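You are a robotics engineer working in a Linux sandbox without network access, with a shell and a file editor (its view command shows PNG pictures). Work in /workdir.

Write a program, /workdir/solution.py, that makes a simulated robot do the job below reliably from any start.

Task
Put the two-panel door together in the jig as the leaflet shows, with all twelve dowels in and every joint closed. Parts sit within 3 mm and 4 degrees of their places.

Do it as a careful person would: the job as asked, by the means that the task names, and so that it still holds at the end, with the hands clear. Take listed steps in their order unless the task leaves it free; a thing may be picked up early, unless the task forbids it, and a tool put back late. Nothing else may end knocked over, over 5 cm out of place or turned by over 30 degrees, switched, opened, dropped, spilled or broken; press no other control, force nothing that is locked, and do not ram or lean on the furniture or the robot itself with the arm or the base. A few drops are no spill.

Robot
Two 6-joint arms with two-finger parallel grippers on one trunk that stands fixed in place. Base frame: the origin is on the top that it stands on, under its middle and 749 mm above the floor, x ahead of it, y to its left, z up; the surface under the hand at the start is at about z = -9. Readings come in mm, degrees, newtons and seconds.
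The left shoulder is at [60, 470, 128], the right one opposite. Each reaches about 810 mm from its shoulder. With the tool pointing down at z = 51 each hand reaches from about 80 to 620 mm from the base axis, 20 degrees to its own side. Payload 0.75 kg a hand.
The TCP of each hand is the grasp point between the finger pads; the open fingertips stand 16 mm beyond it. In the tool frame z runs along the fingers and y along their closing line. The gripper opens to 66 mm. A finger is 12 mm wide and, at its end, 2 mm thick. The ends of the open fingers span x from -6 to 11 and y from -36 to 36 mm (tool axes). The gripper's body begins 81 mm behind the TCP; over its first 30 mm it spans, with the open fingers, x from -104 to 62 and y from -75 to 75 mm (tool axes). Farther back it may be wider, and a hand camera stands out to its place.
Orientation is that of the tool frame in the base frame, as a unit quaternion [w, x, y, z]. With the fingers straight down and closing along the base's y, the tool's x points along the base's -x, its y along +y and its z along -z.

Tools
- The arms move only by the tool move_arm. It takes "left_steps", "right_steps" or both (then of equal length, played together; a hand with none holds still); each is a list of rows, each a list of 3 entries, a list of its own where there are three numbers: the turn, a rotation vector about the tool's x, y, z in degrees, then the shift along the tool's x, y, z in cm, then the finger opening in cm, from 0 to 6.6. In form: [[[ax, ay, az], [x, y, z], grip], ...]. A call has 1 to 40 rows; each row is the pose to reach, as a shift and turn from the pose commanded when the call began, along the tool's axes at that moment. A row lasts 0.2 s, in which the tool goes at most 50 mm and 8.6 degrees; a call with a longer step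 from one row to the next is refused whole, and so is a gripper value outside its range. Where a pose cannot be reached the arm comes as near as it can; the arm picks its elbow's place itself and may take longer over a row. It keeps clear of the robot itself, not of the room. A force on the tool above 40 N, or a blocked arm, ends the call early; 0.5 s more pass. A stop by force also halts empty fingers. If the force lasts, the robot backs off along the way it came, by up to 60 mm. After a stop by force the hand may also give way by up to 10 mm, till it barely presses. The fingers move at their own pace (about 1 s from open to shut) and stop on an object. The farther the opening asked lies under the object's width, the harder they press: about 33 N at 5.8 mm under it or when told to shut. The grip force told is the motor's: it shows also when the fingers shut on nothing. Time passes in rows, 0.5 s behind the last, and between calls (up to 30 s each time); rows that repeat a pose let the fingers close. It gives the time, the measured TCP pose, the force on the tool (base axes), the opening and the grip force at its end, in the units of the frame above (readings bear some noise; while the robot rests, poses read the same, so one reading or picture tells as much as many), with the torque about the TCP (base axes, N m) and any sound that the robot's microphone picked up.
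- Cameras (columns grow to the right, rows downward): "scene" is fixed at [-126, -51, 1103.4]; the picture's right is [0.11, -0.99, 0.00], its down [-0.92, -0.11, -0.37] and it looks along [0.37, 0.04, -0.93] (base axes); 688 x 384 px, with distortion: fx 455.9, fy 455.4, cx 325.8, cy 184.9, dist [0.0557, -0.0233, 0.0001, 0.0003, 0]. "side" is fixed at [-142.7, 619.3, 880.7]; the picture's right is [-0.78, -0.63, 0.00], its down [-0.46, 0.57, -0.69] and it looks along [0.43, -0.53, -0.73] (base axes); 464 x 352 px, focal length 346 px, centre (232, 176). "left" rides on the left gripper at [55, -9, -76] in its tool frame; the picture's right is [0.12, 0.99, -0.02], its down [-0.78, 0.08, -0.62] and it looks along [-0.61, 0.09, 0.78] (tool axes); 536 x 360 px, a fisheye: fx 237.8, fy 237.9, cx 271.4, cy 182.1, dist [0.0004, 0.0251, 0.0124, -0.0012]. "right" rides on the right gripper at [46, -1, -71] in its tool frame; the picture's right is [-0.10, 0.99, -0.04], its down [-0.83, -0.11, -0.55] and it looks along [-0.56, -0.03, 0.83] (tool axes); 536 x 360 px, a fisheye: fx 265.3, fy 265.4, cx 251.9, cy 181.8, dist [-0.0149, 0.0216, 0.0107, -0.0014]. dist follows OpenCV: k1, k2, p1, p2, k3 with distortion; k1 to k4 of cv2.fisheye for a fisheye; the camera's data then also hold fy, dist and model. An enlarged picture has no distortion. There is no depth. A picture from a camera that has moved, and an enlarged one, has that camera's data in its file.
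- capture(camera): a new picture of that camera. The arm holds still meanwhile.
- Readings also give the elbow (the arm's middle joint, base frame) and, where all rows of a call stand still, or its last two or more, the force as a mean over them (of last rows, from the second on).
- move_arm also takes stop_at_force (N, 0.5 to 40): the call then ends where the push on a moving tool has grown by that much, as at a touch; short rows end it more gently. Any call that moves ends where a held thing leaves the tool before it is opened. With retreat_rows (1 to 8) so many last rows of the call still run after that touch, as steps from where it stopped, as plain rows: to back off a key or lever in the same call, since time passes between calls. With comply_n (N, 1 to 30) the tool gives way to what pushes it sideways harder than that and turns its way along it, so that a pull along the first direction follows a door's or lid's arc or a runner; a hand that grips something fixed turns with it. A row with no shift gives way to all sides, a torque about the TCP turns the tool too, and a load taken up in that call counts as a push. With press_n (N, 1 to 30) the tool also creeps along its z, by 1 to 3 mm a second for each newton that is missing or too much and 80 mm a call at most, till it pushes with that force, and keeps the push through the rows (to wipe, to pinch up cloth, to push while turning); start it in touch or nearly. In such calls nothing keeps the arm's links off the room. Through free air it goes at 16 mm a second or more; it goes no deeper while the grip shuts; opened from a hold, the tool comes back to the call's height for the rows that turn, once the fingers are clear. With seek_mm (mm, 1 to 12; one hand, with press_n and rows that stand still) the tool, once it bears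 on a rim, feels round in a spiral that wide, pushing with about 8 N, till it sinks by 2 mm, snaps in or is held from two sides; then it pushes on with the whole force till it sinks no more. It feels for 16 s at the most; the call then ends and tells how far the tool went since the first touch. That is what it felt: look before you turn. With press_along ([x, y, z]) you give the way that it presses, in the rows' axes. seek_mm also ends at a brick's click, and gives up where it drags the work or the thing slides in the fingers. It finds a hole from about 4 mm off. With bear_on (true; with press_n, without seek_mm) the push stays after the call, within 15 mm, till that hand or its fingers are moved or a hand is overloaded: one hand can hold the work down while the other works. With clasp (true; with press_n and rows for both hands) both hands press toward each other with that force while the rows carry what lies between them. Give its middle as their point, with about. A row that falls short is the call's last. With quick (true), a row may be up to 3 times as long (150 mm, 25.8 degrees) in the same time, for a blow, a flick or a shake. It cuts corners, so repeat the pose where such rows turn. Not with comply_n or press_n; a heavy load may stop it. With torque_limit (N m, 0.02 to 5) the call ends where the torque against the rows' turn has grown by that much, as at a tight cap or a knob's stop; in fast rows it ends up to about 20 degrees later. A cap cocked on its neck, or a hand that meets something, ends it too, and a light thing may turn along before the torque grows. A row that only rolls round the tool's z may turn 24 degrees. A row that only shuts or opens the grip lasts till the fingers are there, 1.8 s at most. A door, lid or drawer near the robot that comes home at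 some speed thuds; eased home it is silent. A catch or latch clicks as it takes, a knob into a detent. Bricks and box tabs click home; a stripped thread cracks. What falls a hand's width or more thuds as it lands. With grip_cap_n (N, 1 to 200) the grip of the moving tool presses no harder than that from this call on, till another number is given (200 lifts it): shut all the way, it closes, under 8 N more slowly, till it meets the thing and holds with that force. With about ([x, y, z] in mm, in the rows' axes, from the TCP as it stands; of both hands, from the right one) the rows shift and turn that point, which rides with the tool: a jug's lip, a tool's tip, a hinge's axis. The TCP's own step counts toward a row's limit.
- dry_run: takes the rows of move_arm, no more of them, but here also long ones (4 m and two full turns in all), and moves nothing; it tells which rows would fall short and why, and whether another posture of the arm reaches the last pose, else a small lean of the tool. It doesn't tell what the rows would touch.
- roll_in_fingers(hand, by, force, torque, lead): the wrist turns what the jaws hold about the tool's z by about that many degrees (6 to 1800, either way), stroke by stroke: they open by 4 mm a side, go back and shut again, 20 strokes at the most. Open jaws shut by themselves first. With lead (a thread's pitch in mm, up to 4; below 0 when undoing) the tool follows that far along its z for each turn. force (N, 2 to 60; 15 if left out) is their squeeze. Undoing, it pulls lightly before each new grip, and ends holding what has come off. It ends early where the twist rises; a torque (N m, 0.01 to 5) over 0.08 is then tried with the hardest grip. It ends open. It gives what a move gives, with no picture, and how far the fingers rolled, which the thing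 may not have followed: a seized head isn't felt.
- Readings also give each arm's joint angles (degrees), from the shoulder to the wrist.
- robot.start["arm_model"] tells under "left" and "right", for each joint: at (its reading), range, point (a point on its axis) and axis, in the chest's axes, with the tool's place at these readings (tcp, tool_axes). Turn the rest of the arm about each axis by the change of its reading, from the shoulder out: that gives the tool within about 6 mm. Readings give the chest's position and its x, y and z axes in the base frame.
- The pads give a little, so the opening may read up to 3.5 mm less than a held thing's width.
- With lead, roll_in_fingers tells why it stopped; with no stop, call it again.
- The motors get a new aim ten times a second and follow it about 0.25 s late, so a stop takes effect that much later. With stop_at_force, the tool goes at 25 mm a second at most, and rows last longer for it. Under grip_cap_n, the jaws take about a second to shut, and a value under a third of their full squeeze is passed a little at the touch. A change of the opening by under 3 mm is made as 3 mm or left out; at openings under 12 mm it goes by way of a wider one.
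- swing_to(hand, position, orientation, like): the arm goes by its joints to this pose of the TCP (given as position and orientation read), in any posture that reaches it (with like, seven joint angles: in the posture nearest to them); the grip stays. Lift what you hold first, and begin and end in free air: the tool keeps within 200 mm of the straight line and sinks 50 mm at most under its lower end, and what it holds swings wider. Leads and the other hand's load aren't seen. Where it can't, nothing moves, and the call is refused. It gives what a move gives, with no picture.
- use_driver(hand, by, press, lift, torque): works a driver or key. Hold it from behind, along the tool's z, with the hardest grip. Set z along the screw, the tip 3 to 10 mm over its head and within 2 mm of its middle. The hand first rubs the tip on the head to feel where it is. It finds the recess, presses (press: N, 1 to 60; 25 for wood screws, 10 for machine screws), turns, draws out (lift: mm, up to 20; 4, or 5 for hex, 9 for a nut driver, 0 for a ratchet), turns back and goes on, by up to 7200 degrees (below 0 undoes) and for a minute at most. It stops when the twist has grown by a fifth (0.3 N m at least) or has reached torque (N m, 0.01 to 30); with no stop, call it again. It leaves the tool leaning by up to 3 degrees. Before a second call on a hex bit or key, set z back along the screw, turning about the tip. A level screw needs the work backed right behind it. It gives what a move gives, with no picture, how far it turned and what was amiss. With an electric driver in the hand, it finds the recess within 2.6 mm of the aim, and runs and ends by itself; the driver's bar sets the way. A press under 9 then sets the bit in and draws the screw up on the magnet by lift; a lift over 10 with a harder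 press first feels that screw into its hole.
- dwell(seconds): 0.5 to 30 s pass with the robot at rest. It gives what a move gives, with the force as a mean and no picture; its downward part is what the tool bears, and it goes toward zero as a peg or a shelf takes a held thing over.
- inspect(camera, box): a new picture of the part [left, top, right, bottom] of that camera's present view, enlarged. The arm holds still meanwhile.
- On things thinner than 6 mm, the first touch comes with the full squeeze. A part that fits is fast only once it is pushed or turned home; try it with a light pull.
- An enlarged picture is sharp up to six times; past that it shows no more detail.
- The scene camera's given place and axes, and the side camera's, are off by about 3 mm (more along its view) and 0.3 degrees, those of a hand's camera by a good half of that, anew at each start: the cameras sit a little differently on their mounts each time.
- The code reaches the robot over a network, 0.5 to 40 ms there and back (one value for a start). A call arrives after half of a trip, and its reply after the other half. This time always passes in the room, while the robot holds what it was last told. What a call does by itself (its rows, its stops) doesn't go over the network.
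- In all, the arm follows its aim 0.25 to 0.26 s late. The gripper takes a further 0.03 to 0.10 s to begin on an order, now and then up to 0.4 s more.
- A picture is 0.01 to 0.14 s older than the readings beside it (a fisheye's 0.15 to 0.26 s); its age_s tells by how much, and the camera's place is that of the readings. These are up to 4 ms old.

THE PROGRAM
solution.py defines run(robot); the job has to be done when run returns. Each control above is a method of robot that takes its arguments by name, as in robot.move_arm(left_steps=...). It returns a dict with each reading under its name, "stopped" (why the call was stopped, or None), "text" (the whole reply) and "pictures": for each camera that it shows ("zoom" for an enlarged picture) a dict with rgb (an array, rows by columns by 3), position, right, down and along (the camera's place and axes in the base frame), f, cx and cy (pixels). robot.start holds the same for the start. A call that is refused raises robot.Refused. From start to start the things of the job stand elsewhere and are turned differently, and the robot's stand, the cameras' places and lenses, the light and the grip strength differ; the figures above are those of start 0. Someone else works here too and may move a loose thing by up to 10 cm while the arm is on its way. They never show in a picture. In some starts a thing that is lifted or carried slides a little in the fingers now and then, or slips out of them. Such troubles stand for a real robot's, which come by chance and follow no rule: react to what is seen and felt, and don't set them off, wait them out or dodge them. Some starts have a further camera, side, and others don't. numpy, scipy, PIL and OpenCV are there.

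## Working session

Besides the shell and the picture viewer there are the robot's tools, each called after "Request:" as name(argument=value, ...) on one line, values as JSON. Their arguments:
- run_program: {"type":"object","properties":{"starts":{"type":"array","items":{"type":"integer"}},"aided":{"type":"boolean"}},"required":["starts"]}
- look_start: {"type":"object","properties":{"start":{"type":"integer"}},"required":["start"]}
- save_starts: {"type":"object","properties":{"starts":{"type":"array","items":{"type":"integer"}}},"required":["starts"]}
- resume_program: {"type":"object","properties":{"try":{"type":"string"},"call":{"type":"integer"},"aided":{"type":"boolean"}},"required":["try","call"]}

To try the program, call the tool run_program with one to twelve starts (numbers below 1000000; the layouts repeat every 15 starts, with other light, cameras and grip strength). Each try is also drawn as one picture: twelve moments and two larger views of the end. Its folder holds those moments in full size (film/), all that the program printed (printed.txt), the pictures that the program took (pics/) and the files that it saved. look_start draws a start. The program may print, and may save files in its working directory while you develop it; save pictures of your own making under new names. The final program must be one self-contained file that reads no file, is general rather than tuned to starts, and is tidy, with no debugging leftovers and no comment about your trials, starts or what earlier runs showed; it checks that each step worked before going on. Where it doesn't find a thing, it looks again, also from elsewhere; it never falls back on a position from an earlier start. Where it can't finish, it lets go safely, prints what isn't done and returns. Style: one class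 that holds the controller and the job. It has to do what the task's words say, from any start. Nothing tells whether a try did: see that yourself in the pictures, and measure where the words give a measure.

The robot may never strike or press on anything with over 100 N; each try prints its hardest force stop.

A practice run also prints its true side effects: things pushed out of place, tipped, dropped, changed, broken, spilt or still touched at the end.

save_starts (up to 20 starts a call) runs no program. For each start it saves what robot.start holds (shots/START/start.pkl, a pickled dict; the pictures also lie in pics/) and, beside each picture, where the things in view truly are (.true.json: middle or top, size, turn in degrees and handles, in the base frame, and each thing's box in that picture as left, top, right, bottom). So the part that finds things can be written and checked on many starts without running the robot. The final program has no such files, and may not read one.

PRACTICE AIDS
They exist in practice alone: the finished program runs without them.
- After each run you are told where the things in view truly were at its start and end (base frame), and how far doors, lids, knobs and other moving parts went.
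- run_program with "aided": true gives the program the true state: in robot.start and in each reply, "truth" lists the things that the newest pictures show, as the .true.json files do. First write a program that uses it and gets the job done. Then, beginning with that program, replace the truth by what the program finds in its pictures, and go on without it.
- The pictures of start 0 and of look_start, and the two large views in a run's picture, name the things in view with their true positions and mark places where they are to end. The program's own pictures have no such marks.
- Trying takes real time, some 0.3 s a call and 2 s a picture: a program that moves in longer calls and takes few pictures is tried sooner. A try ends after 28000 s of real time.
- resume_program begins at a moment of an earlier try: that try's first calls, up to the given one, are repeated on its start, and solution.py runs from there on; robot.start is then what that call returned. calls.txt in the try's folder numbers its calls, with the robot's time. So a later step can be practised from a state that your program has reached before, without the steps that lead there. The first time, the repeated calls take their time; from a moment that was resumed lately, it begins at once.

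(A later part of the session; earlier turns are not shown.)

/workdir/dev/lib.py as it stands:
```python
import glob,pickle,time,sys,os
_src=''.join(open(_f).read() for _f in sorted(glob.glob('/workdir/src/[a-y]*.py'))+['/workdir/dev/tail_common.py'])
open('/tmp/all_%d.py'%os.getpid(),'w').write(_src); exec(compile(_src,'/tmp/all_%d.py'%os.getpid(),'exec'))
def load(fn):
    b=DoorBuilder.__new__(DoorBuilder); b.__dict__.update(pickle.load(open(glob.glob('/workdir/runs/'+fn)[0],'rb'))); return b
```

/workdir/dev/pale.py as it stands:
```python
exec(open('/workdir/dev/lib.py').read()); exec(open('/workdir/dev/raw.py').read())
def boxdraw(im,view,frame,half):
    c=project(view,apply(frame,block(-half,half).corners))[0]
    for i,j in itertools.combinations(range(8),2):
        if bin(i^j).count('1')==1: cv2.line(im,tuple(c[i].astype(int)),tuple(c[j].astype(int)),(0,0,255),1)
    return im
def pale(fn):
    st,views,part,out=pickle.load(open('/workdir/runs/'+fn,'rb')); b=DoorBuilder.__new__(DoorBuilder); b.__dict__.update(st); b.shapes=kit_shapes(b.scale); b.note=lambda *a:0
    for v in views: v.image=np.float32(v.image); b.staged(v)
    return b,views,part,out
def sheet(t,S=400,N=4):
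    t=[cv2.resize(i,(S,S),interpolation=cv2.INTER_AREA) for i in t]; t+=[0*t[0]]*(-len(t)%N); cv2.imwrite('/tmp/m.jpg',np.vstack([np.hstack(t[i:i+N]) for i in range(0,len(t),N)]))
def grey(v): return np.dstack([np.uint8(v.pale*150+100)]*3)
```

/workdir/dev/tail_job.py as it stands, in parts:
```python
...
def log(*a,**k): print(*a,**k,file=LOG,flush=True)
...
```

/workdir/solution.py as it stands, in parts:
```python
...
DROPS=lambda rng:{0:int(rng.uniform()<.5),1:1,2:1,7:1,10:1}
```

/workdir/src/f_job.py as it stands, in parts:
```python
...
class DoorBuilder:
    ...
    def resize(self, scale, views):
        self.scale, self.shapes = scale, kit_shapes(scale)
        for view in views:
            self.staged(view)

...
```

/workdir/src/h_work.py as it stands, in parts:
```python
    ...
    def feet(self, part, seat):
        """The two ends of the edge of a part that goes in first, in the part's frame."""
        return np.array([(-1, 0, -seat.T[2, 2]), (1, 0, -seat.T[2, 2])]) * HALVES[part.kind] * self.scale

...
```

Request:
run_program(starts=[130,131,132,133,135,136,137,138], aided=true)

```text
start 130: the program ran to its end; ended at 412 s after 155 calls; force stops 0; side effects: none; picture: runs/044_start130/film.png
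truly, at the start (base frame, mm): door stile middle [365.0, 50.0, 5.0], turned -82.0 degrees; door stile middle [155.0, 22.0, 4.0], turned -82.0 degrees; single-grooved rail middle [267.0, 327.0, 10.0], turned -84.0 degrees; twin-grooved rail middle [253.0, 473.0, 10.0], turned -77.0 degrees; single-grooved rail middle [252.0, 407.0, 10.0], turned -84.0 degrees; door panel middle [378.0, -286.0, 89.0], turned -85.0 degrees; door panel middle [442.0, -280.0, 89.0], turned -85.0 degrees; fluted dowel middle [236.0, -229.0, 17.0], turned -85.0 degrees; fluted dowel middle [238.0, -257.0, 17.0], turned -85.0 degrees; fluted dowel middle [241.0, -284.0, 17.0], turned -85.0 degrees; fluted dowel middle [244.0, -312.0, 17.0], turned -85.0 degrees; fluted dowel middle [246.0, -339.0, 17.0], turned -85.0 degrees; fluted dowel middle [249.0, -367.0, 17.0], turned -85.0 degrees; fluted dowel middle [267.0, -226.0, 17.0], turned -85.0 degrees; fluted dowel middle [270.0, -254.0, 17.0], turned -85.0 degrees; fluted dowel middle [272.0, -281.0, 17.0], turned -85.0 degrees
truly, at the end (base frame, mm): door stile middle [281.0, 52.0, 23.0], turned -85.0 degrees; door stile middle [155.0, 22.0, 4.0], turned -82.0 degrees; single-grooved rail middle [267.0, 327.0, 10.0], turned -84.0 degrees; twin-grooved rail middle [253.0, 473.0, 10.0], turned -77.0 degrees; single-grooved rail middle [252.0, 407.0, 10.0], turned -84.0 degrees; door panel middle [378.0, -286.0, 89.0], turned -85.0 degrees; door panel middle [442.0, -280.0, 89.0], turned -85.0 degrees; fluted dowel middle [241.0, -284.0, 17.0], turned -85.0 degrees; fluted dowel middle [244.0, -312.0, 17.0], turned -85.0 degrees; fluted dowel middle [246.0, -339.0, 17.0], turned -85.0 degrees; fluted dowel middle [249.0, -367.0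, 17.0], turned -85.0 degrees; fluted dowel middle [275.0, -309.0, 17.0], turned -85.0 degrees; fluted dowel middle [277.0, -337.0, 17.0], turned -85.0 degrees; fluted dowel middle [280.0, -364.0, 17.0], turned -85.0 degrees; door leaflet middle [496.0, 469.0, 119.0], turned -92.0 degrees
Setback: the dowel has slipped out of the right hand.
Setback: a dowel is not where it was.
Setback: a dowel is not where it was.
mber; assert s.setbacks<=PATIENCE
                              ^^^^^^^^^^^^^^^^^^^^
AssertionError

done 1 real 394 cpu 48

start 131: the program ran to its end; ended at 1668 s after 534 calls; force stops 0; side effects: pd dowel0 was dropped, not set down; picture: runs/044_start131/film.png
truly, at the start (base frame, mm): door stile middle [363.0, -48.0, 3.0], turned -95.0 degrees; door stile middle [215.0, 43.0, 3.0], turned -89.0 degrees; single-grooved rail middle [299.0, 281.0, 8.0], turned -95.0 degrees; twin-grooved rail middle [293.0, 354.0, 8.0], turned -92.0 degrees; single-grooved rail middle [283.0, 414.0, 8.0], turned -91.0 degrees; door panel middle [336.0, -352.0, 92.0], turned -92.0 degrees; door panel middle [400.0, -354.0, 92.0], turned -92.0 degrees; fluted dowel middle [203.0, -274.0, 16.0], turned -92.0 degrees; fluted dowel middle [202.0, -304.0, 16.0], turned -92.0 degrees; fluted dowel middle [202.0, -333.0, 16.0], turned -92.0 degrees; fluted dowel middle [201.0, -363.0, 16.0], turned -92.0 degrees; fluted dowel middle [200.0, -393.0, 16.0], turned -92.0 degrees; fluted dowel middle [199.0, -422.0, 16.0], turned -92.0 degrees; fluted dowel middle [237.0, -275.0, 16.0], turned -92.0 degrees; fluted dowel middle [236.0, -305.0, 16.0], turned -92.0 degrees; fluted dowel middle [232.0, -423.0, 16.0], turned -92.0 degrees
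truly, at the end (base frame, mm): door stile middle [387.0, -49.0, 3.0], turned -92.0 degrees; door stile middle [283.0, -6.0, 22.0], turned -92.0 degrees; single-grooved rail middle [299.0, 281.0, 8.0], turned -94.0 degrees; twin-grooved rail middle [284.0, -6.0, 132.0], turned -91.0 degrees; single-grooved rail middle [283.0, 414.0, 8.0], turned -91.0 degrees; door panel middle [336.0, -352.0, 92.0], turned -92.0 degrees; door panel middle [286.0, 83.0, 131.0], turned -92.0 degrees; fluted dowel middle [231.0, -236.0, -3.0], turned -152.0 degrees; fluted dowel middle [193.0, -90.0, -3.0], turned -46.0 degrees; fluted dowel middle [200.0, -393.0, 16.0], turned -92.0 degrees; fluted dowel middle [199.0, -422.0, 16.0], turned -92.0 degrees; fluted dowel middle [237.0, -275.0, 16.0], turned -92.0 degrees; fluted dowel middle [236.0, -305.0, 16.0], turned -92.0 degrees; fluted dowel middle [235.0, -334.0, 16.0], turned -92.0 degrees; fluted dowel middle [234.0, -364.0, 16.0], turned -92.0 degrees; fluted dowel middle [233.0, -394.0, 16.0], turned -92.0 degrees
   #131 heard: thud
Setback: the dowel has slipped out of the right hand.
Setback: the dowel has slipped out of the right hand.
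Setback: the twin has slipped out of the left hand.
Setback: drop failed.
done 5 real 1483 cpu 176

start 132: the program ran to its end; ended at 1625 s after 540 calls; force stops 0; side effects: pd dowel0 was dropped, not set down; picture: runs/044_start132/film.png
truly, at the start (base frame, mm): door stile middle [411.0, 48.0, -1.0], turned -86.0 degrees; door stile middle [211.0, -21.0, -1.0], turned -88.0 degrees; single-grooved rail middle [296.0, 305.0, 4.0], turned -88.0 degrees; twin-grooved rail middle [263.0, 449.0, 4.0], turned 93.0 degrees; single-grooved rail middle [254.0, 378.0, 4.0], turned 95.0 degrees; door panel middle [419.0, -314.0, 88.0], turned -83.0 degrees; door panel middle [482.0, -307.0, 88.0], turned -83.0 degrees; fluted dowel middle [276.0, -257.0, 12.0], turned -83.0 degrees; fluted dowel middle [280.0, -287.0, 12.0], turned -83.0 degrees; fluted dowel middle [283.0, -316.0, 12.0], turned -83.0 degrees; fluted dowel middle [287.0, -345.0, 12.0], turned -83.0 degrees; fluted dowel middle [290.0, -374.0, 12.0], turned -83.0 degrees; fluted dowel middle [294.0, -403.0, 12.0], turned -83.0 degrees; fluted dowel middle [309.0, -253.0, 12.0], turned -83.0 degrees; fluted dowel middle [313.0, -283.0, 12.0], turned -83.0 degrees; fluted dowel middle [316.0, -312.0, 12.0], turned -83.0 degrees
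truly, at the end (base frame, mm): door stile middle [315.0, 20.0, 18.0], turned -83.0 degrees; door stile middle [211.0, -21.0, -1.0], turned -88.0 degrees; single-grooved rail middle [296.0, 305.0, 4.0], turned -88.0 degrees; twin-grooved rail middle [315.0, 20.0, 127.0], turned 97.0 degrees; single-grooved rail middle [254.0, 378.0, 4.0], turned 95.0 degrees; door panel middle [304.0, 107.0, 126.0], turned 97.0 degrees; door panel middle [644.0, 18.0, -6.0], turned -17.0 degrees; fluted dowel middle [232.0, -77.0, 22.0], turned -73.0 degrees; fluted dowel middle [314.0, 30.0, 40.0], turned -97.0 degrees; fluted dowel middle [434.0, -76.0, -6.0], turned -136.0 degrees; fluted dowel middle [316.0, 11.0, 40.0], turned -99.0 degrees; fluted dowel middle [290.0, -374.0, 12.0], turned -83.0 degrees; fluted dowel middle [294.0, -403.0, 12.0], turned -83.0 degrees; fluted dowel middle [309.0, -253.0, 12.0], turned -83.0 degrees; fluted dowel middle [313.0, -283.0, 12.0], turned -83.0 degrees; fluted dowel middle [316.0, -312.0, 12.0], turned -83.0 degrees
   #110 heard: thud
Setback: the dowel has slipped out of the right hand.
   #216 heard: thud
Setback: the dowel has slipped out of the right hand.
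Setback: the twin has slipped out of the left hand.
   #429 heard: thud
Setback: the panel has slipped out of the right hand.
done 5 real 1501 cpu 160

start 133: the program ran to its end; ended at 1867 s after 613 calls; force stops 1, the hardest at 53 N; side effects: pd panel1 was dropped, not set down; picture: runs/044_start133/film.png
truly, at the start (base frame, mm): door stile middle [396.0, -54.0, 8.0], turned -89.0 degrees; door stile middle [225.0, 3.0, 8.0], turned -91.0 degrees; single-grooved rail middle [338.0, 351.0, 13.0], turned -98.0 degrees; twin-grooved rail middle [317.0, 272.0, 13.0], turned -97.0 degrees; single-grooved rail middle [348.0, 423.0, 13.0], turned -107.0 degrees; door panel middle [345.0, -354.0, 98.0], turned -94.0 degrees; door panel middle [408.0, -359.0, 98.0], turned -94.0 degrees; fluted dowel middle [213.0, -300.0, 21.0], turned -94.0 degrees; fluted dowel middle [211.0, -330.0, 21.0], turned -94.0 degrees; fluted dowel middle [209.0, -359.0, 21.0], turned -94.0 degrees; fluted dowel middle [207.0, -389.0, 21.0], turned -94.0 degrees; fluted dowel middle [205.0, -418.0, 21.0], turned -94.0 degrees; fluted dowel middle [245.0, -332.0, 21.0], turned -94.0 degrees; fluted dowel middle [243.0, -362.0, 21.0], turned -94.0 degrees; fluted dowel middle [241.0, -391.0, 21.0], turned -94.0 degrees; fluted dowel middle [238.0, -421.0, 21.0], turned -94.0 degrees
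truly, at the end (base frame, mm): door stile middle [409.0, -55.0, 8.0], turned -94.0 degrees; door stile middle [306.0, -6.0, 28.0], turned -94.0 degrees; single-grooved rail middle [338.0, 351.0, 13.0], turned -98.0 degrees; twin-grooved rail middle [307.0, -6.0, 137.0], turned 86.0 degrees; single-grooved rail middle [348.0, 423.0, 13.0], turned -107.0 degrees; door panel middle [313.0, 82.0, 136.0], turned -94.0 degrees; door panel middle [477.0, -215.0, 18.0], turned -170.0 degrees; fluted dowel middle [211.0, -330.0, 21.0], turned -94.0 degrees; fluted dowel middle [209.0, -359.0, 21.0], turned -94.0 degrees; fluted dowel middle [207.0, -389.0, 21.0], turned -94.0 degrees; fluted dowel middle [205.0, -418.0, 21.0], turned -94.0 degrees; fluted dowel middle [249.0, -273.0, 21.0], turned -94.0 degrees; fluted dowel middle [247.0, -303.0, 21.0], turned -94.0 degrees; fluted dowel middle [245.0, -332.0, 21.0], turned -94.0 degrees; fluted dowel middle [243.0, -362.0, 21.0], turned -94.0 degrees; fluted dowel middle [241.0, -391.0, 21.0], turned -94.0 degrees
   #124 heard: thud
Setback: the dowel has slipped out of the right hand.
Setback: the dowel has slipped out of the right hand.
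   #275 stopped in row 1 (right hand): the force on the tool passed its limit at 53 N (the readings are from after the stop); the commanded pose is now the measured one
Setback: the dowel is not in the fingers.
Setback: the twin has slipped out of the left hand.
   #461 heard: thud
Setback: the panel has slipped out of the right hand.
done 5 real 1778 cpu 153

start 135: the program ran to its end; ended at 788 s after 261 calls; force stops 0; side effects: pd stile1 is still touched; pd dowel0 was dropped, not set down; picture: runs/044_start135/film.png
truly, at the start (base frame, mm): door stile middle [368.0, -67.0, -1.0], turned -94.0 degrees; door stile middle [250.0, 0.0, 0.0], turned -94.0 degrees; single-grooved rail middle [347.0, 327.0, 5.0], turned 88.0 degrees; twin-grooved rail middle [324.0, 249.0, 5.0], turned 86.0 degrees; single-grooved rail middle [357.0, 397.0, 5.0], turned -89.0 degrees; door panel middle [354.0, -377.0, 84.0], turned -94.0 degrees; door panel middle [414.0, -381.0, 84.0], turned -94.0 degrees; fluted dowel middle [223.0, -297.0, 12.0], turned -94.0 degrees; fluted dowel middle [221.0, -325.0, 12.0], turned -94.0 degrees; fluted dowel middle [219.0, -353.0, 12.0], turned -94.0 degrees; fluted dowel middle [217.0, -381.0, 12.0], turned -94.0 degrees; fluted dowel middle [215.0, -409.0, 12.0], turned -94.0 degrees; fluted dowel middle [213.0, -436.0, 12.0], turned -94.0 degrees; fluted dowel middle [255.0, -299.0, 12.0], turned -94.0 degrees; fluted dowel middle [253.0, -327.0, 12.0], turned -94.0 degrees; fluted dowel middle [251.0, -355.0, 12.0], turned -94.0 degrees
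truly, at the end (base frame, mm): door stile middle [416.0, -69.0, 0.0], turned -95.0 degrees; door stile middle [315.0, -28.0, 18.0], turned -94.0 degrees; single-grooved rail middle [347.0, 327.0, 5.0], turned 88.0 degrees; twin-grooved rail middle [324.0, 249.0, 5.0], turned 86.0 degrees; single-grooved rail middle [357.0, 397.0, 5.0], turned -89.0 degrees; door panel middle [354.0, -377.0, 84.0], turned -94.0 degrees; door panel middle [414.0, -381.0, 84.0], turned -94.0 degrees; fluted dowel middle [261.0, -110.0, -6.0], turned -24.0 degrees; fluted dowel middle [221.0, -325.0, 12.0], turned -94.0 degrees; fluted dowel middle [219.0, -353.0, 12.0], turned -94.0 degrees; fluted dowel middle [217.0, -381.0, 12.0], turned -94.0 degrees; fluted dowel middle [215.0, -409.0, 12.0], turned -94.0 degrees; fluted dowel middle [213.0, -436.0, 12.0], turned -94.0 degrees; fluted dowel middle [255.0, -299.0, 12.0], turned -94.0 degrees; fluted dowel middle [253.0, -327.0, 12.0], turned -94.0 degrees; fluted dowel middle [251.0, -355.0, 12.0], turned -94.0 degrees
   #123 heard: thud
Setback: the dowel has slipped out of the right hand.
Setback: the dowel is not in the fingers.
Setback: the dowel is not in the fingers.
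mber; assert s.setbacks<=PATIENCE
                              ^^^^^^^^^^^^^^^^^^^^
AssertionError

done 1 real 681 cpu 102

start 136: the program ran to its end; ended at 706 s after 242 calls; force stops 0; side effects: pd stile0 is still touched; pd dowel0 was dropped, not set down; picture: runs/044_start136/film.png
truly, at the start (base frame, mm): door stile middle [377.0, 22.0, 8.0], turned -98.0 degrees; door stile middle [199.0, 49.0, 8.0], turned -95.0 degrees; single-grooved rail middle [321.0, 267.0, 13.0], turned -103.0 degrees; twin-grooved rail middle [316.0, 354.0, 13.0], turned -92.0 degrees; single-grooved rail middle [334.0, 436.0, 13.0], turned -111.0 degrees; door panel middle [331.0, -343.0, 93.0], turned -95.0 degrees; door panel middle [396.0, -349.0, 93.0], turned -95.0 degrees; fluted dowel middle [201.0, -262.0, 21.0], turned -95.0 degrees; fluted dowel middle [199.0, -290.0, 21.0], turned -95.0 degrees; fluted dowel middle [197.0, -318.0, 21.0], turned -95.0 degrees; fluted dowel middle [194.0, -346.0, 21.0], turned -95.0 degrees; fluted dowel middle [192.0, -374.0, 21.0], turned -95.0 degrees; fluted dowel middle [190.0, -402.0, 21.0], turned -95.0 degrees; fluted dowel middle [233.0, -265.0, 21.0], turned -95.0 degrees; fluted dowel middle [231.0, -293.0, 21.0], turned -95.0 degrees; fluted dowel middle [228.0, -321.0, 21.0], turned -95.0 degrees
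truly, at the end (base frame, mm): door stile middle [295.0, 6.0, 27.0], turned 85.0 degrees; door stile middle [198.0, 49.0, 8.0], turned -95.0 degrees; single-grooved rail middle [321.0, 267.0, 13.0], turned -103.0 degrees; twin-grooved rail middle [316.0, 354.0, 13.0], turned -92.0 degrees; single-grooved rail middle [334.0, 436.0, 13.0], turned -111.0 degrees; door panel middle [331.0, -343.0, 93.0], turned -95.0 degrees; door panel middle [396.0, -349.0, 93.0], turned -95.0 degrees; fluted dowel middle [247.0, -72.0, 7.0], turned -86.0 degrees; fluted dowel middle [199.0, -290.0, 21.0], turned -95.0 degrees; fluted dowel middle [197.0, -318.0, 21.0], turned -95.0 degrees; fluted dowel middle [194.0, -346.0, 21.0], turned -95.0 degrees; fluted dowel middle [192.0, -374.0, 21.0], turned -95.0 degrees; fluted dowel middle [190.0, -402.0, 21.0], turned -95.0 degrees; fluted dowel middle [233.0, -265.0, 21.0], turned -95.0 degrees; fluted dowel middle [231.0, -293.0, 21.0], turned -95.0 degrees; fluted dowel middle [228.0, -321.0, 21.0], turned -95.0 degrees
Setback: the stile has slipped out of the right hand.
Setback: the dowel has slipped out of the right hand.
Setback: a dowel is not where it was.
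Setback: the dowel is not in the fingers.
mber; assert s.setbacks<=PATIENCE
                              ^^^^^^^^^^^^^^^^^^^^
AssertionError

done 1 real 618 cpu 90

start 137: the program ran to its end; ended at 1849 s after 575 calls; force stops 0; side effects: none; picture: runs/044_start137/film.png
truly, at the start (base frame, mm): door stile middle [428.0, -43.0, -2.0], turned -73.0 degrees; door stile middle [217.0, -56.0, -1.0], turned -94.0 degrees; single-grooved rail middle [334.0, 240.0, 4.0], turned -80.0 degrees; twin-grooved rail middle [303.0, 310.0, 4.0], turned -89.0 degrees; single-grooved rail middle [298.0, 396.0, 4.0], turned -73.0 degrees; door panel middle [375.0, -372.0, 87.0], turned -90.0 degrees; door panel middle [443.0, -371.0, 87.0], turned -90.0 degrees; fluted dowel middle [245.0, -300.0, 12.0], turned -90.0 degrees; fluted dowel middle [245.0, -329.0, 12.0], turned -90.0 degrees; fluted dowel middle [246.0, -357.0, 12.0], turned -90.0 degrees; fluted dowel middle [246.0, -386.0, 12.0], turned -90.0 degrees; fluted dowel middle [246.0, -415.0, 12.0], turned -90.0 degrees; fluted dowel middle [246.0, -444.0, 12.0], turned -90.0 degrees; fluted dowel middle [278.0, -300.0, 12.0], turned -90.0 degrees; fluted dowel middle [278.0, -328.0, 12.0], turned -90.0 degrees; fluted dowel middle [278.0, -357.0, 12.0], turned -90.0 degrees
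truly, at the end (base frame, mm): door stile middle [428.0, -43.0, -2.0], turned -73.0 degrees; door stile middle [316.0, -27.0, 19.0], turned -90.0 degrees; single-grooved rail middle [334.0, 240.0, 4.0], turned -80.0 degrees; twin-grooved rail middle [325.0, -27.0, 126.0], turned -90.0 degrees; single-grooved rail middle [298.0, 396.0, 4.0], turned -73.0 degrees; door panel middle [375.0, -372.0, 87.0], turned -90.0 degrees; door panel middle [443.0, -371.0, 87.0], turned -90.0 degrees; fluted dowel middle [312.0, -84.0, 53.0], turned -76.0 degrees; fluted dowel middle [246.0, -386.0, 12.0], turned -90.0 degrees; fluted dowel middle [246.0, -444.0, 12.0], turned -90.0 degrees; fluted dowel middle [278.0, -300.0, 12.0], turned -90.0 degrees; fluted dowel middle [278.0, -328.0, 12.0], turned -90.0 degrees; fluted dowel middle [278.0, -357.0, 12.0], turned -90.0 degrees; fluted dowel middle [278.0, -386.0, 12.0], turned -90.0 degrees; fluted dowel middle [278.0, -415.0, 12.0], turned -90.0 degrees; fluted dowel middle [279.0, -444.0, 12.0], turned -90.0 degrees
Setback: the dowel has slipped out of the right hand.
   #353 heard: thud
Setback: the dowel has slipped out of the right hand.
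Setback: the twin has slipped out of the left hand.
Setback: the twin cannot be found.
Setback: the twin cannot be found.
mber; assert s.setbacks<=PATIENCE
                              ^^^^^^^^^^^^^^^^^^^^
AssertionError

done 3 real 1588 cpu 224

start 138: the program ran to its end; ended at 531 s after 174 calls; force stops 0; side effects: pd stile1 is still touched; picture: runs/044_start138/film.png
truly, at the start (base frame, mm): door stile middle [378.0, 1.0, 6.0], turned -92.0 degrees; door stile middle [205.0, -15.0, 6.0], turned -91.0 degrees; single-grooved rail middle [316.0, 354.0, 11.0], turned 78.0 degrees; twin-grooved rail middle [305.0, 274.0, 11.0], turned 78.0 degrees; single-grooved rail middle [301.0, 415.0, 11.0], turned -101.0 degrees; door panel middle [337.0, -340.0, 95.0], turned -93.0 degrees; door panel middle [400.0, -343.0, 95.0], turned -93.0 degrees; fluted dowel middle [205.0, -260.0, 19.0], turned -93.0 degrees; fluted dowel middle [204.0, -290.0, 19.0], turned -93.0 degrees; fluted dowel middle [203.0, -319.0, 19.0], turned -93.0 degrees; fluted dowel middle [201.0, -349.0, 19.0], turned -93.0 degrees; fluted dowel middle [200.0, -378.0, 19.0], turned -93.0 degrees; fluted dowel middle [199.0, -408.0, 19.0], turned -93.0 degrees; fluted dowel middle [239.0, -262.0, 19.0], turned -93.0 degrees; fluted dowel middle [237.0, -291.0, 19.0], turned -93.0 degrees; fluted dowel middle [236.0, -321.0, 19.0], turned -93.0 degrees
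truly, at the end (base frame, mm): door stile middle [393.0, 0.0, 6.0], turned -93.0 degrees; door stile middle [289.0, 7.0, 25.0], turned -92.0 degrees; single-grooved rail middle [316.0, 354.0, 11.0], turned 78.0 degrees; twin-grooved rail middle [305.0, 274.0, 11.0], turned 78.0 degrees; single-grooved rail middle [301.0, 415.0, 11.0], turned -101.0 degrees; door panel middle [337.0, -340.0, 95.0], turned -93.0 degrees; door panel middle [400.0, -343.0, 95.0], turned -93.0 degrees; fluted dowel middle [198.0, -205.0, 0.0], turned 164.0 degrees; fluted dowel middle [204.0, -290.0, 19.0], turned -93.0 degrees; fluted dowel middle [239.0, -262.0, 19.0], turned -93.0 degrees; fluted dowel middle [237.0, -291.0, 19.0], turned -93.0 degrees; fluted dowel middle [236.0, -321.0, 19.0], turned -93.0 degrees; fluted dowel middle [235.0, -350.0, 19.0], turned -93.0 degrees
Setback: the dowel has slipped out of the right hand.
Setback: a dowel is not where it was.
Setback: the dowel is not in the fingers.
mber; assert s.setbacks<=PATIENCE
                              ^^^^^^^^^^^^^^^^^^^^
AssertionError

done 1 real 495 cpu 52
```

```bash
cd /workdir; cat > dev/r.sh <<'E'
#!/bin/bash
# r.sh RUN_startK : recovery lines of the log
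grep -E 'DROP|pale|seek|FOUND|SETBACK|^==|^ck|#[0-9]+ (take|hand_over)' /workdir/runs/$1/log.txt | grep -v 'slipped out' | sed -E 's/ \[[-0-9. ]+\] d \[[-0-9. ]+\]//; s/ck[0-9]+ ?//g; s/A\[[^]]*\]!? ?//g; s/-?[0-9]+\/-?[0-9]+\[[^]]*\] ?//g; s/\[.(advance|regroup).*//; s/ t=[0-9]+//; s/None //; s/feet.*//' | tr '\n' ' ' | sed 's/== /\n== /g; s/  */ /g'; echo
E
chmod +x dev/r.sh; for s in 130 131 132 133; do echo "--- $s"; dev/r.sh 044_start$s | grep DROP | cut -c1-620; done
```

```text
--- 130
== 1 dowel #99 take 0.94 DROP #106 dowel [298 -55 114.] rs95 rs98 rr96 rr96 rt89 rp94 rp94 #120 pale 1 1.00 [279 217 2 -176 -27 -91.] #127 pale 3 0.90 [266 220 40 15 12 98.] #127 seek 0.44 #133 pale 6 0.91 [266 220 40 7 6 90.] #133 seek 0.44 #134 pale 1 0.85 [295 44 3 15 -63 75.] #139 pale 3 0.75 [282 53 37 64 -78 29.] #139 seek 0.89 #145 pale 6 0.84 [283 53 40 -178 -5 -87.] #145 seek 0.64 FOUND dowel [282 55 39 95 -87 0.] #151 take 0.00 SETBACK #151 a dowel is not where it was #152 take 0.00 SETBACK #152 a dowel is not where it was 
--- 131
== 1 dowel #122 take 0.92 DROP #130 dowel [218 -220 89.] rs96 rs97 rr84 rt94 rr94 rp83 rp94 #146 pale 1 0.92 [189 -133 -1 -89 32 -83.] #154 pale 3 0.74 [191 -133 -3 -91 10 -90.] #154 seek 0.49 #161 pale 6 0.77 [190 -132 -3 -94 10 -90.] #161 seek 0.38 #162 pale 1 1.21 [391 99 1 -155 -28 -77.] #170 pale 3 0.48 [393 98 7 22 29 82.] #170 seek 0.11 #176 pale 6 0.29 [403 128 0 -177 65 -73.] #176 seek 0.80 FOUND dowel [403 129 -1 78 -83 -0.] #179 take 0.94 
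== 2 dowel #217 take 0.86 DROP #224 dowel [270 -128 100.] rs96 rs97 rr85 rt94 rr93 rp79 rp94 #238 pale 1 0.96 [192 126 5 -73 38 114.] #246 pale 3 0.77 [184 127 -3 86 75 -90.] #246 seek 0.34 #253 pale 6 0.71 [183 128 -3 -87 19 91.] #253 seek 0.47 #254 pale 1 1.43 [533 78 12 20 -68 80.] #260 pale 3 0.05 [557 95 9 16 11 121.] #260 seek 0.44 #261 pale 1 1.43 [542 82 2 -168 -22 -84.] #266 pale 3 0.07 [555 80 2 -167 68 -69.] #266 seek 0.43 #267 pale 1 0.94 [182 126 1 -86 40 97.] #272 pale 3 0.72 [183 127 -3 85 74 -90.] #272 seek 0.34 #278 pale 6 0.67 [184 126 -3 -88 20 91.] #278 seek 0.38 #279 pale 1 0.91 [399 -379 1 -
== 7 twin #383 take 0.97 DROP #390 twin [324 198 108.] rs97 rs91 rr85 rr90 rp79 rp94 #403 pale 1 0.66 [348 216 13 32 -44 91.] #411 pale 3 0.49 [345 218 17 -148 -4 -91.] #411 seek 0.97 #417 pale 6 0.50 [346 215 17 32 1 -88.] #417 seek 0.91 grooves [0.2 0.2] FOUND twin [346 214 18 32 -1 -88.] #423 take 0.94 #432 hand_over 0.99 
== 10 panel #478 take 0.97 DROP #486 panel [212 -5 297.] SETBACK #488 drop failed #493 hand_over 0.93 
--- 132
== 1 dowel #100 take 0.94 DROP #109 dowel [231 -71 139.] rs98 rs99 rt91 rr95 rr86 rp82 rp94 #123 pale 1 0.68 [299 204 5 -164 -34 -105.] #129 pale 3 0.73 [295 200 38 -164 -18 -95.] #129 seek 0.67 #135 pale 6 0.52 [293 199 39 -173 -26 -91.] #135 seek 0.89 FOUND dowel [296 204 10 -84 -77 -180.] #138 take 0.94 
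== 2 dowel #207 take 0.94 DROP #215 dowel [378 -67 182.] rs98 rs98 rt91 rr95 rr86 rp82 rp94 #229 pale 1 0.86 [478 -313 -3 -152 59 -66.] #235 pale 3 0.29 [478 -313 -4 -151 62 -66.] #235 seek 0.00 #241 pale 6 0.30 [478 -313 -4 -153 62 -69.] #241 seek 0.00 #242 pale 1 1.43 [594 100 1 -117 -35 -71.] #247 pale 3 0.48 [573 115 17 -48 -66 -129.] #247 seek 0.14 #253 pale 6 0.24 [567 125 7 -32 -37 168.] #253 seek 0.33 #254 pale 1 0.68 [323 10 -4 -13 -56 105.] #260 pale 3 0.45 [318 10 17 -20 -44 115.] #260 seek 0.81 #266 pale 6 0.70 [319 10 38 -1 -70 -72.] #266 seek 0.42 #270 pale 1 right 0.22 [400 -377 -6 44 -24 88.] #276
== 7 twin #333 take 0.98 DROP #340 twin [261 448 50.] rs98 rs98 rr95 rr86 rp81 rp94 #359 pale 3 0.47 [261 450 2 -84 3 89.] #359 seek 0.95 #364 pale 6 0.47 [262 448 5 -85 -4 89.] #364 seek 0.95 grooves [0.2 0.2] FOUND twin [260 448 4 -85 0 90.] #368 take 0.97 #378 hand_over 0.98 
== 10 panel #421 take 0.97 DROP #428 panel [475 -277 358.] rs98 rs99 rt98 rr94 rr87 rp94 #440 pale 1 0.35 [658 -5 4 73 -6 87.] #446 pale 3 0.20 [659 -7 -7 70 0 90.] #446 seek 0.49 #452 pale 6 0.21 [654 -2 -8 74 0 90.] #452 seek 0.50 #456 pale 1 right 0.00 [660 -610 25 -87 -10 100.] #463 pale 1 right 0.00 [395 -399 56 -32 -12 83.] #464 pale 1 0.02 [562 244 24 14 -11 104.] #466 pale 1 left 0.10 [611 44 50 0 -54 93.] #467 pale 1 0.11 [620 47 3 1 3 95.] #468 pale 1 0.13 [628 37 -5 -6 1 90.] #469 pale 1 0.30 [644 24 3 -11 -7 92.] #474 pale 3 0.22 [644 19 -7 -21 0 90.] #474 seek 0.84 #481 pale 6 0.17 [653 17 -7 -28 0 9
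--- 133
== 1 dowel #116 take 0.94 DROP #123 dowel [254 -132 105.] rs97 rs89 rr95 rr88 rt88 rp83 rp92 #136 pale 1 0.86 [182 -159 1 -170 77 -102.] #144 pale 3 0.62 [182 -159 1 -159 -8 -89.] #144 seek 0.92 #153 pale 6 0.59 [181 -159 0 -154 80 -87.] #153 seek 0.85 FOUND dowel [182 -160 -1 -68 -90 -0.] #157 take 0.96 #174 hand_over 0.95 
== 2 dowel #222 take 0.95 DROP #230 dowel [279 -177 105.] rs97 rs89 rr95 rr88 rt86 rp84 rp92 #243 pale 1 0.86 [221 -200 2 82 -78 -58.] #253 pale 3 0.65 [221 -200 1 116 -59 -89.] #253 seek 0.96 #260 pale 6 0.64 [221 -200 1 115 -58 -89.] #260 seek 0.95 FOUND dowel [220 -201 0 26 -90 0.] #264 take 0.96 SETBACK #275 the dowel is not in the fingers #282 take 0.96 #300 hand_over 0.94 
== 7 twin #372 take 0.97 DROP #380 twin [279 22 184.] rs88 rs84 rr95 rr88 rp84 rp92 #392 pale 1 0.44 [365 54 6 -65 7 91.] #398 pale 3 0.29 [358 61 39 113 -3 -77.] #398 seek 0.93 #404 pale 6 0.40 [358 61 38 -68 0 76.] #404 seek 0.93 grooves [0.2 0.2] FOUND twin [357 61 39 110 -7 -75.] #408 take 0.97 
== 10 panel #451 take 0.94 DROP #460 panel [328 -177 321.] rs97 rs87 rr96 rr89 rt93 rp85 #472 pale 1 0.76 [473 -223 1 15 1 90.] #478 pale 3 0.62 [472 -224 -1 14 0 90.] #478 seek 0.69 #484 pale 6 0.59 [472 -223 -1 14 0 90.] #484 seek 0.88 FOUND panel [471 -217 16 10 14 90.] #488 take 0.97 #504 hand_over 0.95 
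```

```bash
cd /workdir/runs; python3 - <<'E'
import cv2,numpy as np
def t(f,k=0): im=cv2.imread(f); return im[:,536*k:536*k+536]
T=[t('044_start130/0120_pale.jpg'),t('044_start130/0139_seek.jpg',1),t('044_start130/0145_seek.jpg',4),t('044_start131/0146_pale.jpg'),t('044_start131/0176_seek.jpg',4),t('044_start131/0254_pale.jpg'),t('044_start132/0123_pale.jpg'),t('044_start132/0135_seek.jpg',4)]
T=[cv2.resize(i,(400,400),interpolation=cv2.INTER_AREA) for i in T]
cv2.imwrite('/tmp/m.jpg',np.vstack([np.hstack(T[:4]),np.hstack(T[4:])]))
E
```

```text
(no output)
```

View /tmp/m.jpg

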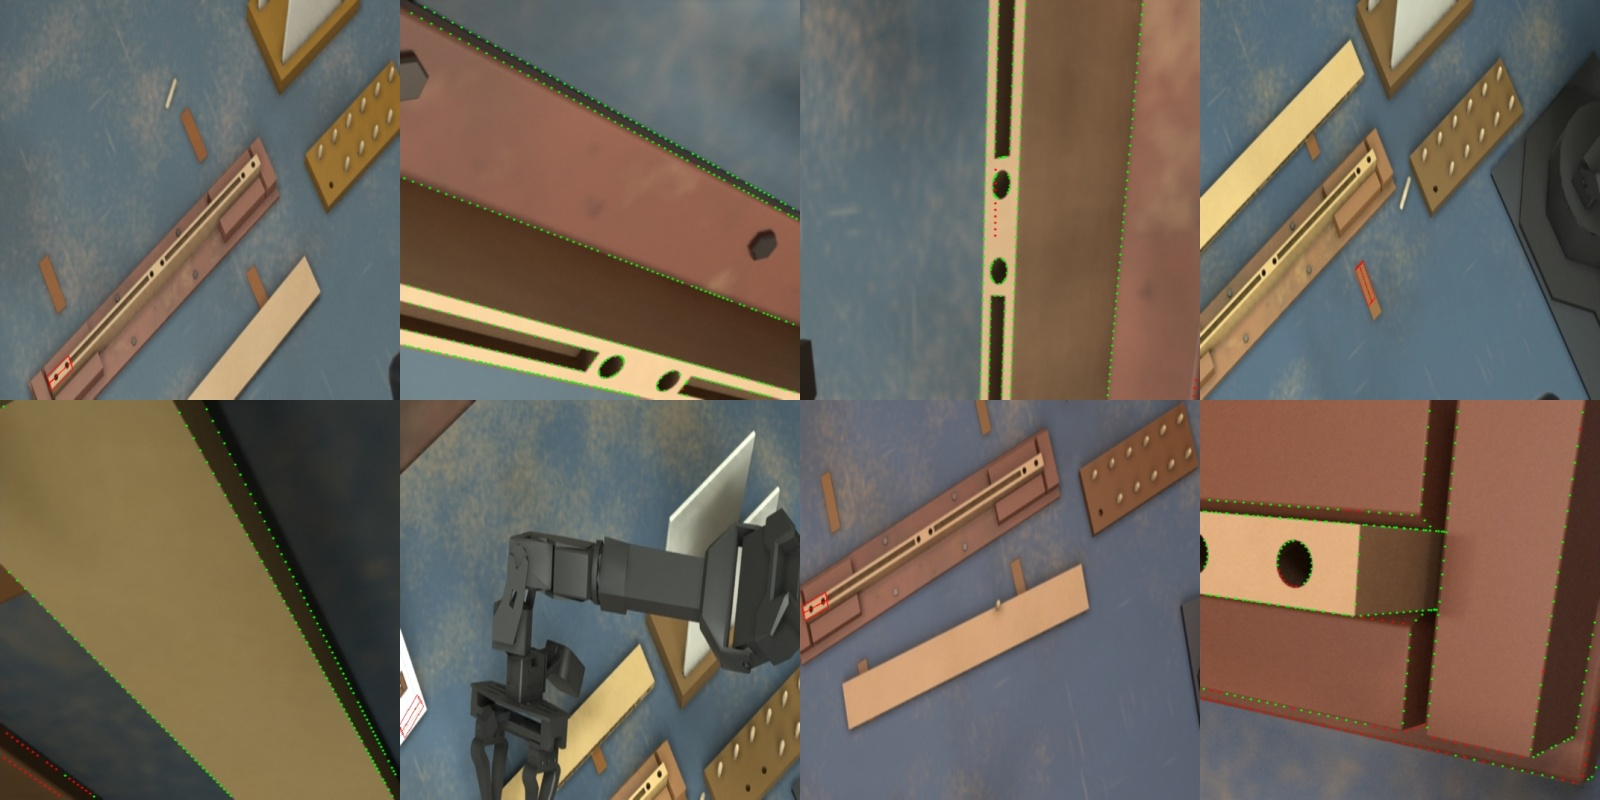

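```bash
cd /workdir
sed -n 1,85p src/i_build.py; for s in 135 136 137 138; do echo "--- $s"; dev/r.sh 044_start$s | grep DROP | sed -E 's/r[srtp][0-9]+ //g' | cut -c1-560; done
```

```text
    # ------------------------------------------------------------ finding missing parts

    def bird_view(self, points):
        """An overview whose small errors a fit may take up like those of a hand's picture."""
        return changed(self.overview(points), chain=[node(self.scene.T), node(np.eye(4))])

    def roll_call(self):
        """Counts as missing those large parts that the scene camera no longer shows where they were."""
        for part in self.parts:
            if WEIGHTS.get(part.kind) and not part.missing:
                view = self.bird_view(self.corners([part], 30))
                fit([view], [(view.chain[0], spread(1.2, 0.01))], (3, 2), [part])
                self.note("roll", view, part)
                if agreement([view], part, 8) < 0.5:
                    self.mislay(part)

    def lookouts(self, spot, radius):
        """Pictures of the table, outward from a spot; a hand looks where the scene camera can't."""
        unseen = np.array(list(itertools.product(range(-20, 641, 20), range(-560, 561, 20), [self.table + 32])))
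        unseen = unseen[distances(unseen, self.obstacles(self.left, skip=self.missing(), alone=True)).min(axis=0) > 8]
        unseen = unseen[np.argsort(np.linalg.norm((unseen - spot)[:, :2], axis=1))]
        for arm in self.arms:
            self.park(arm)
        above = view = self.bird_view(self.around(unseen[0], [radius, radius, 0]))
        while len(unseen):
            yield view
            unseen = unseen[~seen(view, unseen) & (np.linalg.norm(unseen - unseen[0], axis=1) > 30)]
            for middle in unseen[:1]:
                close = unseen[np.linalg.norm(unseen - middle, axis=1) < radius]
                hidden = blocked(self.scene.T[:3, 3], close, above.things + above.screens).mean() > 0.5
                views = self.glances(close, [], self.jig.T[:3, 0], 1) if hidden else []
                view = views[0] if views else self.bird_view(self.around(close.mean(axis=0), [radius, radius, 0]))

    def glances(self, points, before, lengthwise, count):
        """Up to so many pictures of points from above, with whichever hands can take them."""
        near, views = self.left if points.mean(axis=0)[1] > 0 else self.right, []
        for arm in (near, self.other(near), near):
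            if len(views) < count:
                views += self.watch(arm, points, [view for view in before + views if view.arm], lengthwise, 40)
        return views

    def palest(self, views, part, frames):
        leaflet = (self.leaflet[0], [node(self.leaflet[1])])
        for view in views:
            view.pale = paleness(view, self.area(-50, 650, -570, 570), self.staged(view).things + view.screens + [leaflet])
        return palest_box(views, HALVES[part.kind] * self.scale, frames, self.table, self.rng)

    def leads(self, part):
        """Poses at which a missing part may be: where it was or came from, then where pictures show its like."""
        last, half = part.T, HALVES[part.kind] * self.scale
        places = [self.door.T @ seat.T for seat in self.steps if seat.kind == part.kind and not seat.part] + [part.home]
        for place in places:
            if np.hypot(*(last - place)[:2, 3]) < max(half.max() / 3, 8) and -5 < (last - place)[2, 3] < 2 * half.max() + 30:
                yield place
        for view in itertools.islice(self.lookouts(last[:3, 3], 120 + half.max()), 12):
            twists = self.rng.uniform(-1, 1, (600000, 6)) * [340, 560, 0, 0, 0, np.pi / 2] + np.r_[310, 0, self.table + half[1], 0, 0, 0]
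            twists = twists[in_frame(view, *project(view, twists[:, :3]))][:40000]
            contrast, frame = self.palest([view], part, poses_of(twists) @ pose(rx(np.pi / 2)))
            self.note("lead", view, part, contrast, frame)
            if contrast > 0.15:
                yield frame

    def seek(self, part):
        """Finds a missing part, on the table or in a seat. A lead has to bear two rounds of close looks."""
        half, last = HALVES[part.kind] * self.scale, part.T
        doubt = np.r_[np.full(3, 8 + half.max() / 8), 0.3 + 2 * (half == half.max())]
        for lead in self.leads(part):
            views, part.T = [], lead
            for final in (False, True):
                points = self.corners([part], 25)
                views += [self.bird_view(points)] + self.glances(points, views, part.T[:3, half.argmax()], 2)
                twists = self.rng.normal(size=(10000, 6)) * self.rng.uniform(size=(10000, 6)) * doubt
                cover, frame = self.palest(views, part, part.T @ poses_of(twists))
                part.missing = False
                found = self.settle(views, part, spread(3, 4), twist_grid(spread(2, 0), 1, 1), (), [frame, frame @ HALF_TURNS[2]])
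                if found and final:
                    return self.restock(views, part)
                part.T, part.missing = part.T if found else frame, True
                if not found and cover < 0.15:
                    break
            part.T = last
        raise RuntimeError(f"the {part.kind} cannot be found")

    def restock(self, views, part):
--- 135
== 1 dowel #114 take 0.94 DROP #122 dowel [280 -101 107.] #135 pale 1 0.37 [328 146 -1 -174 -39 -106.] #143 pale 3 0.41 [353 143 16 -121 -85 -147.] #143 seek 0.56 #149 pale 6 0.20 [354 145 16 171 -81 -86.] #149 seek 0.42 #150 pale 1 0.27 [225 106 5 -101 50 -99.] #156 pale 3 0.17 [228 107 -5 79 -76 92.] #156 seek 0.33 #162 pale 6 0.14 [241 106 -5 83 22 92.] #162 seek 0.44 #163 pale 1 1.43 [626 135 2 107 -48 -110.] #170 pale 3 0.16 [631 123 -5 82 77 -92.] #170 seek 0.29 #176 pale 6 0.15 [629 122 -5 81 2 -95.] #176 seek 0.30 #177 pale 1 0.48 [223 -149 -2 77
--- 136
== 0 stile #50 take 0.97 DROP #57 stile [232 8 207.] #69 pale 1 0.86 [130 -50 11 40 -3 -91.] #76 pale 3 0.59 [129 -50 14 40 -3 -93.] #76 seek 0.96 #81 pale 6 0.59 [130 -50 13 40 -3 -89.] #81 seek 0.97 grooves [-0.18 0.2] FOUND stile [129 -50 14 40 -3 -93.] #85 take 0.97 #94 hand_over 0.99 
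== 1 dowel #138 take 0.90 DROP #146 dowel [279 -71 102.] #160 pale 1 0.86 [312 6 3 18 -69 64.] #167 pale 3 0.48 [300 15 34 165 -34 -67.] #167 seek 0.55 #174 pale 6 0.53 [299 7 44 154 73 -119.] #174 seek 0.55 #175 pale 1 0.59 [613 156 11 67 33 58.] #180 pale 3 0.00 [612 158 11 51 48 57.] #180 seek 0.32 #181 pale 1 1.43 [618 144 12 116 -44 52.] #186 pale 3 0.00 [617 151 22 97 60 81.] #186 seek 0.22 #187 pale 1 0.87 [1 45 2 97 -43 -90.] #193 pale 3 0.17 [16 45 6 -121 -44 119.] #193 seek 0.29 #201 pale 6 0.20 [18 44 2 82 -53 -93.] #201 seek 0.44 #202 pale 1 
--- 137
== 1 dowel #116 take 0.89 DROP #124 dowel [315 -84 96.] #138 pale 1 0.84 [442 -349 -5 -170 66 -82.] #145 pale 3 0.29 [442 -351 -5 -171 68 -84.] #145 seek 0.00 #151 pale 6 0.30 [442 -348 -6 -177 69 -91.] #151 seek 0.00 #152 pale 1 1.43 [565 149 0 22 -75 103.] #159 pale 3 0.42 [564 176 4 27 15 103.] #159 seek 0.33 #165 pale 6 0.23 [554 167 26 15 15 90.] #165 seek 0.35 #166 pale 1 0.66 [226 -155 2 83 44 -97.] #173 pale 3 0.53 [233 -154 -5 -80 -75 84.] #173 seek 0.34 #178 pale 6 0.45 [233 -154 -6 -92 16 90.] #178 seek 0.45 #179 pale 1 0.91 [329 149 -5 7 -67 
== 2 dowel #344 take 0.93 DROP #352 dowel [267 -241 118.] #367 pale 1 0.87 [442 -349 -5 -167 69 -79.] #373 pale 3 0.29 [442 -351 -4 -171 66 -83.] #373 seek 0.00 #379 pale 6 0.30 [442 -348 -5 -169 69 -82.] #379 seek 0.00 #380 pale 1 1.36 [566 121 -5 -161 -17 -85.] #386 pale 3 0.54 [560 170 10 -22 -68 134.] #386 seek 0.32 #392 pale 6 0.27 [559 176 7 -19 -70 132.] #392 seek 0.42 #393 pale 1 0.31 [-4 56 -4 119 72 116.] #400 pale 3 0.35 [9 52 3 -133 -41 -35.] #400 seek 0.42 #406 pale 6 0.06 [12 53 5 -76 31 -45.] #406 seek 0.39 #409 pale 1 right 0.08 [466 -276
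== 7 twin #488 take 0.97 DROP #496 twin [318 -20 160.] #514 pale 3 0.05 [328 -20 127 85 17 21.] #514 seek 0.45 #518 pale 1 0.13 [441 -393 18 6 -32 81.] #519 pale 1 0.14 [372 2 9 -67 21 85.] #520 pale 1 0.04 [436 -396 23 28 70 121.] #521 pale 1 0.14 [429 -394 6 -6 -24 92.] #523 pale 1 right 0.11 [500 -558 -3 72 0 90.] #524 pale 1 0.10 [345 16 17 31 -21 97.] #525 pale 1 0.09 [322 88 3 -5 -6 93.] #529 pale 1 right 0.00 [270 -543 8 4 -3 87.] #535 pale 1 right 0.00 [482 -568 84 5 44 98.] SETBACK #535 the twin cannot be found #547 pale 3 0.06 [333 -18 138 -86 
--- 138
== 1 dowel #124 take 0.94 DROP #132 dowel [207 -245 73.] #146 pale 1 0.77 [300 -5 5 169 -30 -80.] #153 pale 3 0.53 [290 8 41 166 -37 -64.] #153 seek 0.75 #160 pale 6 0.66 [290 6 45 -1 12 -90.] #160 seek 0.65 FOUND dowel [288 11 38 95 -63 -180.] #164 take 0.00 SETBACK #164 a dowel is not where it was #167 take 0.67 SETBACK #171 the dowel is not in the fingers 
```

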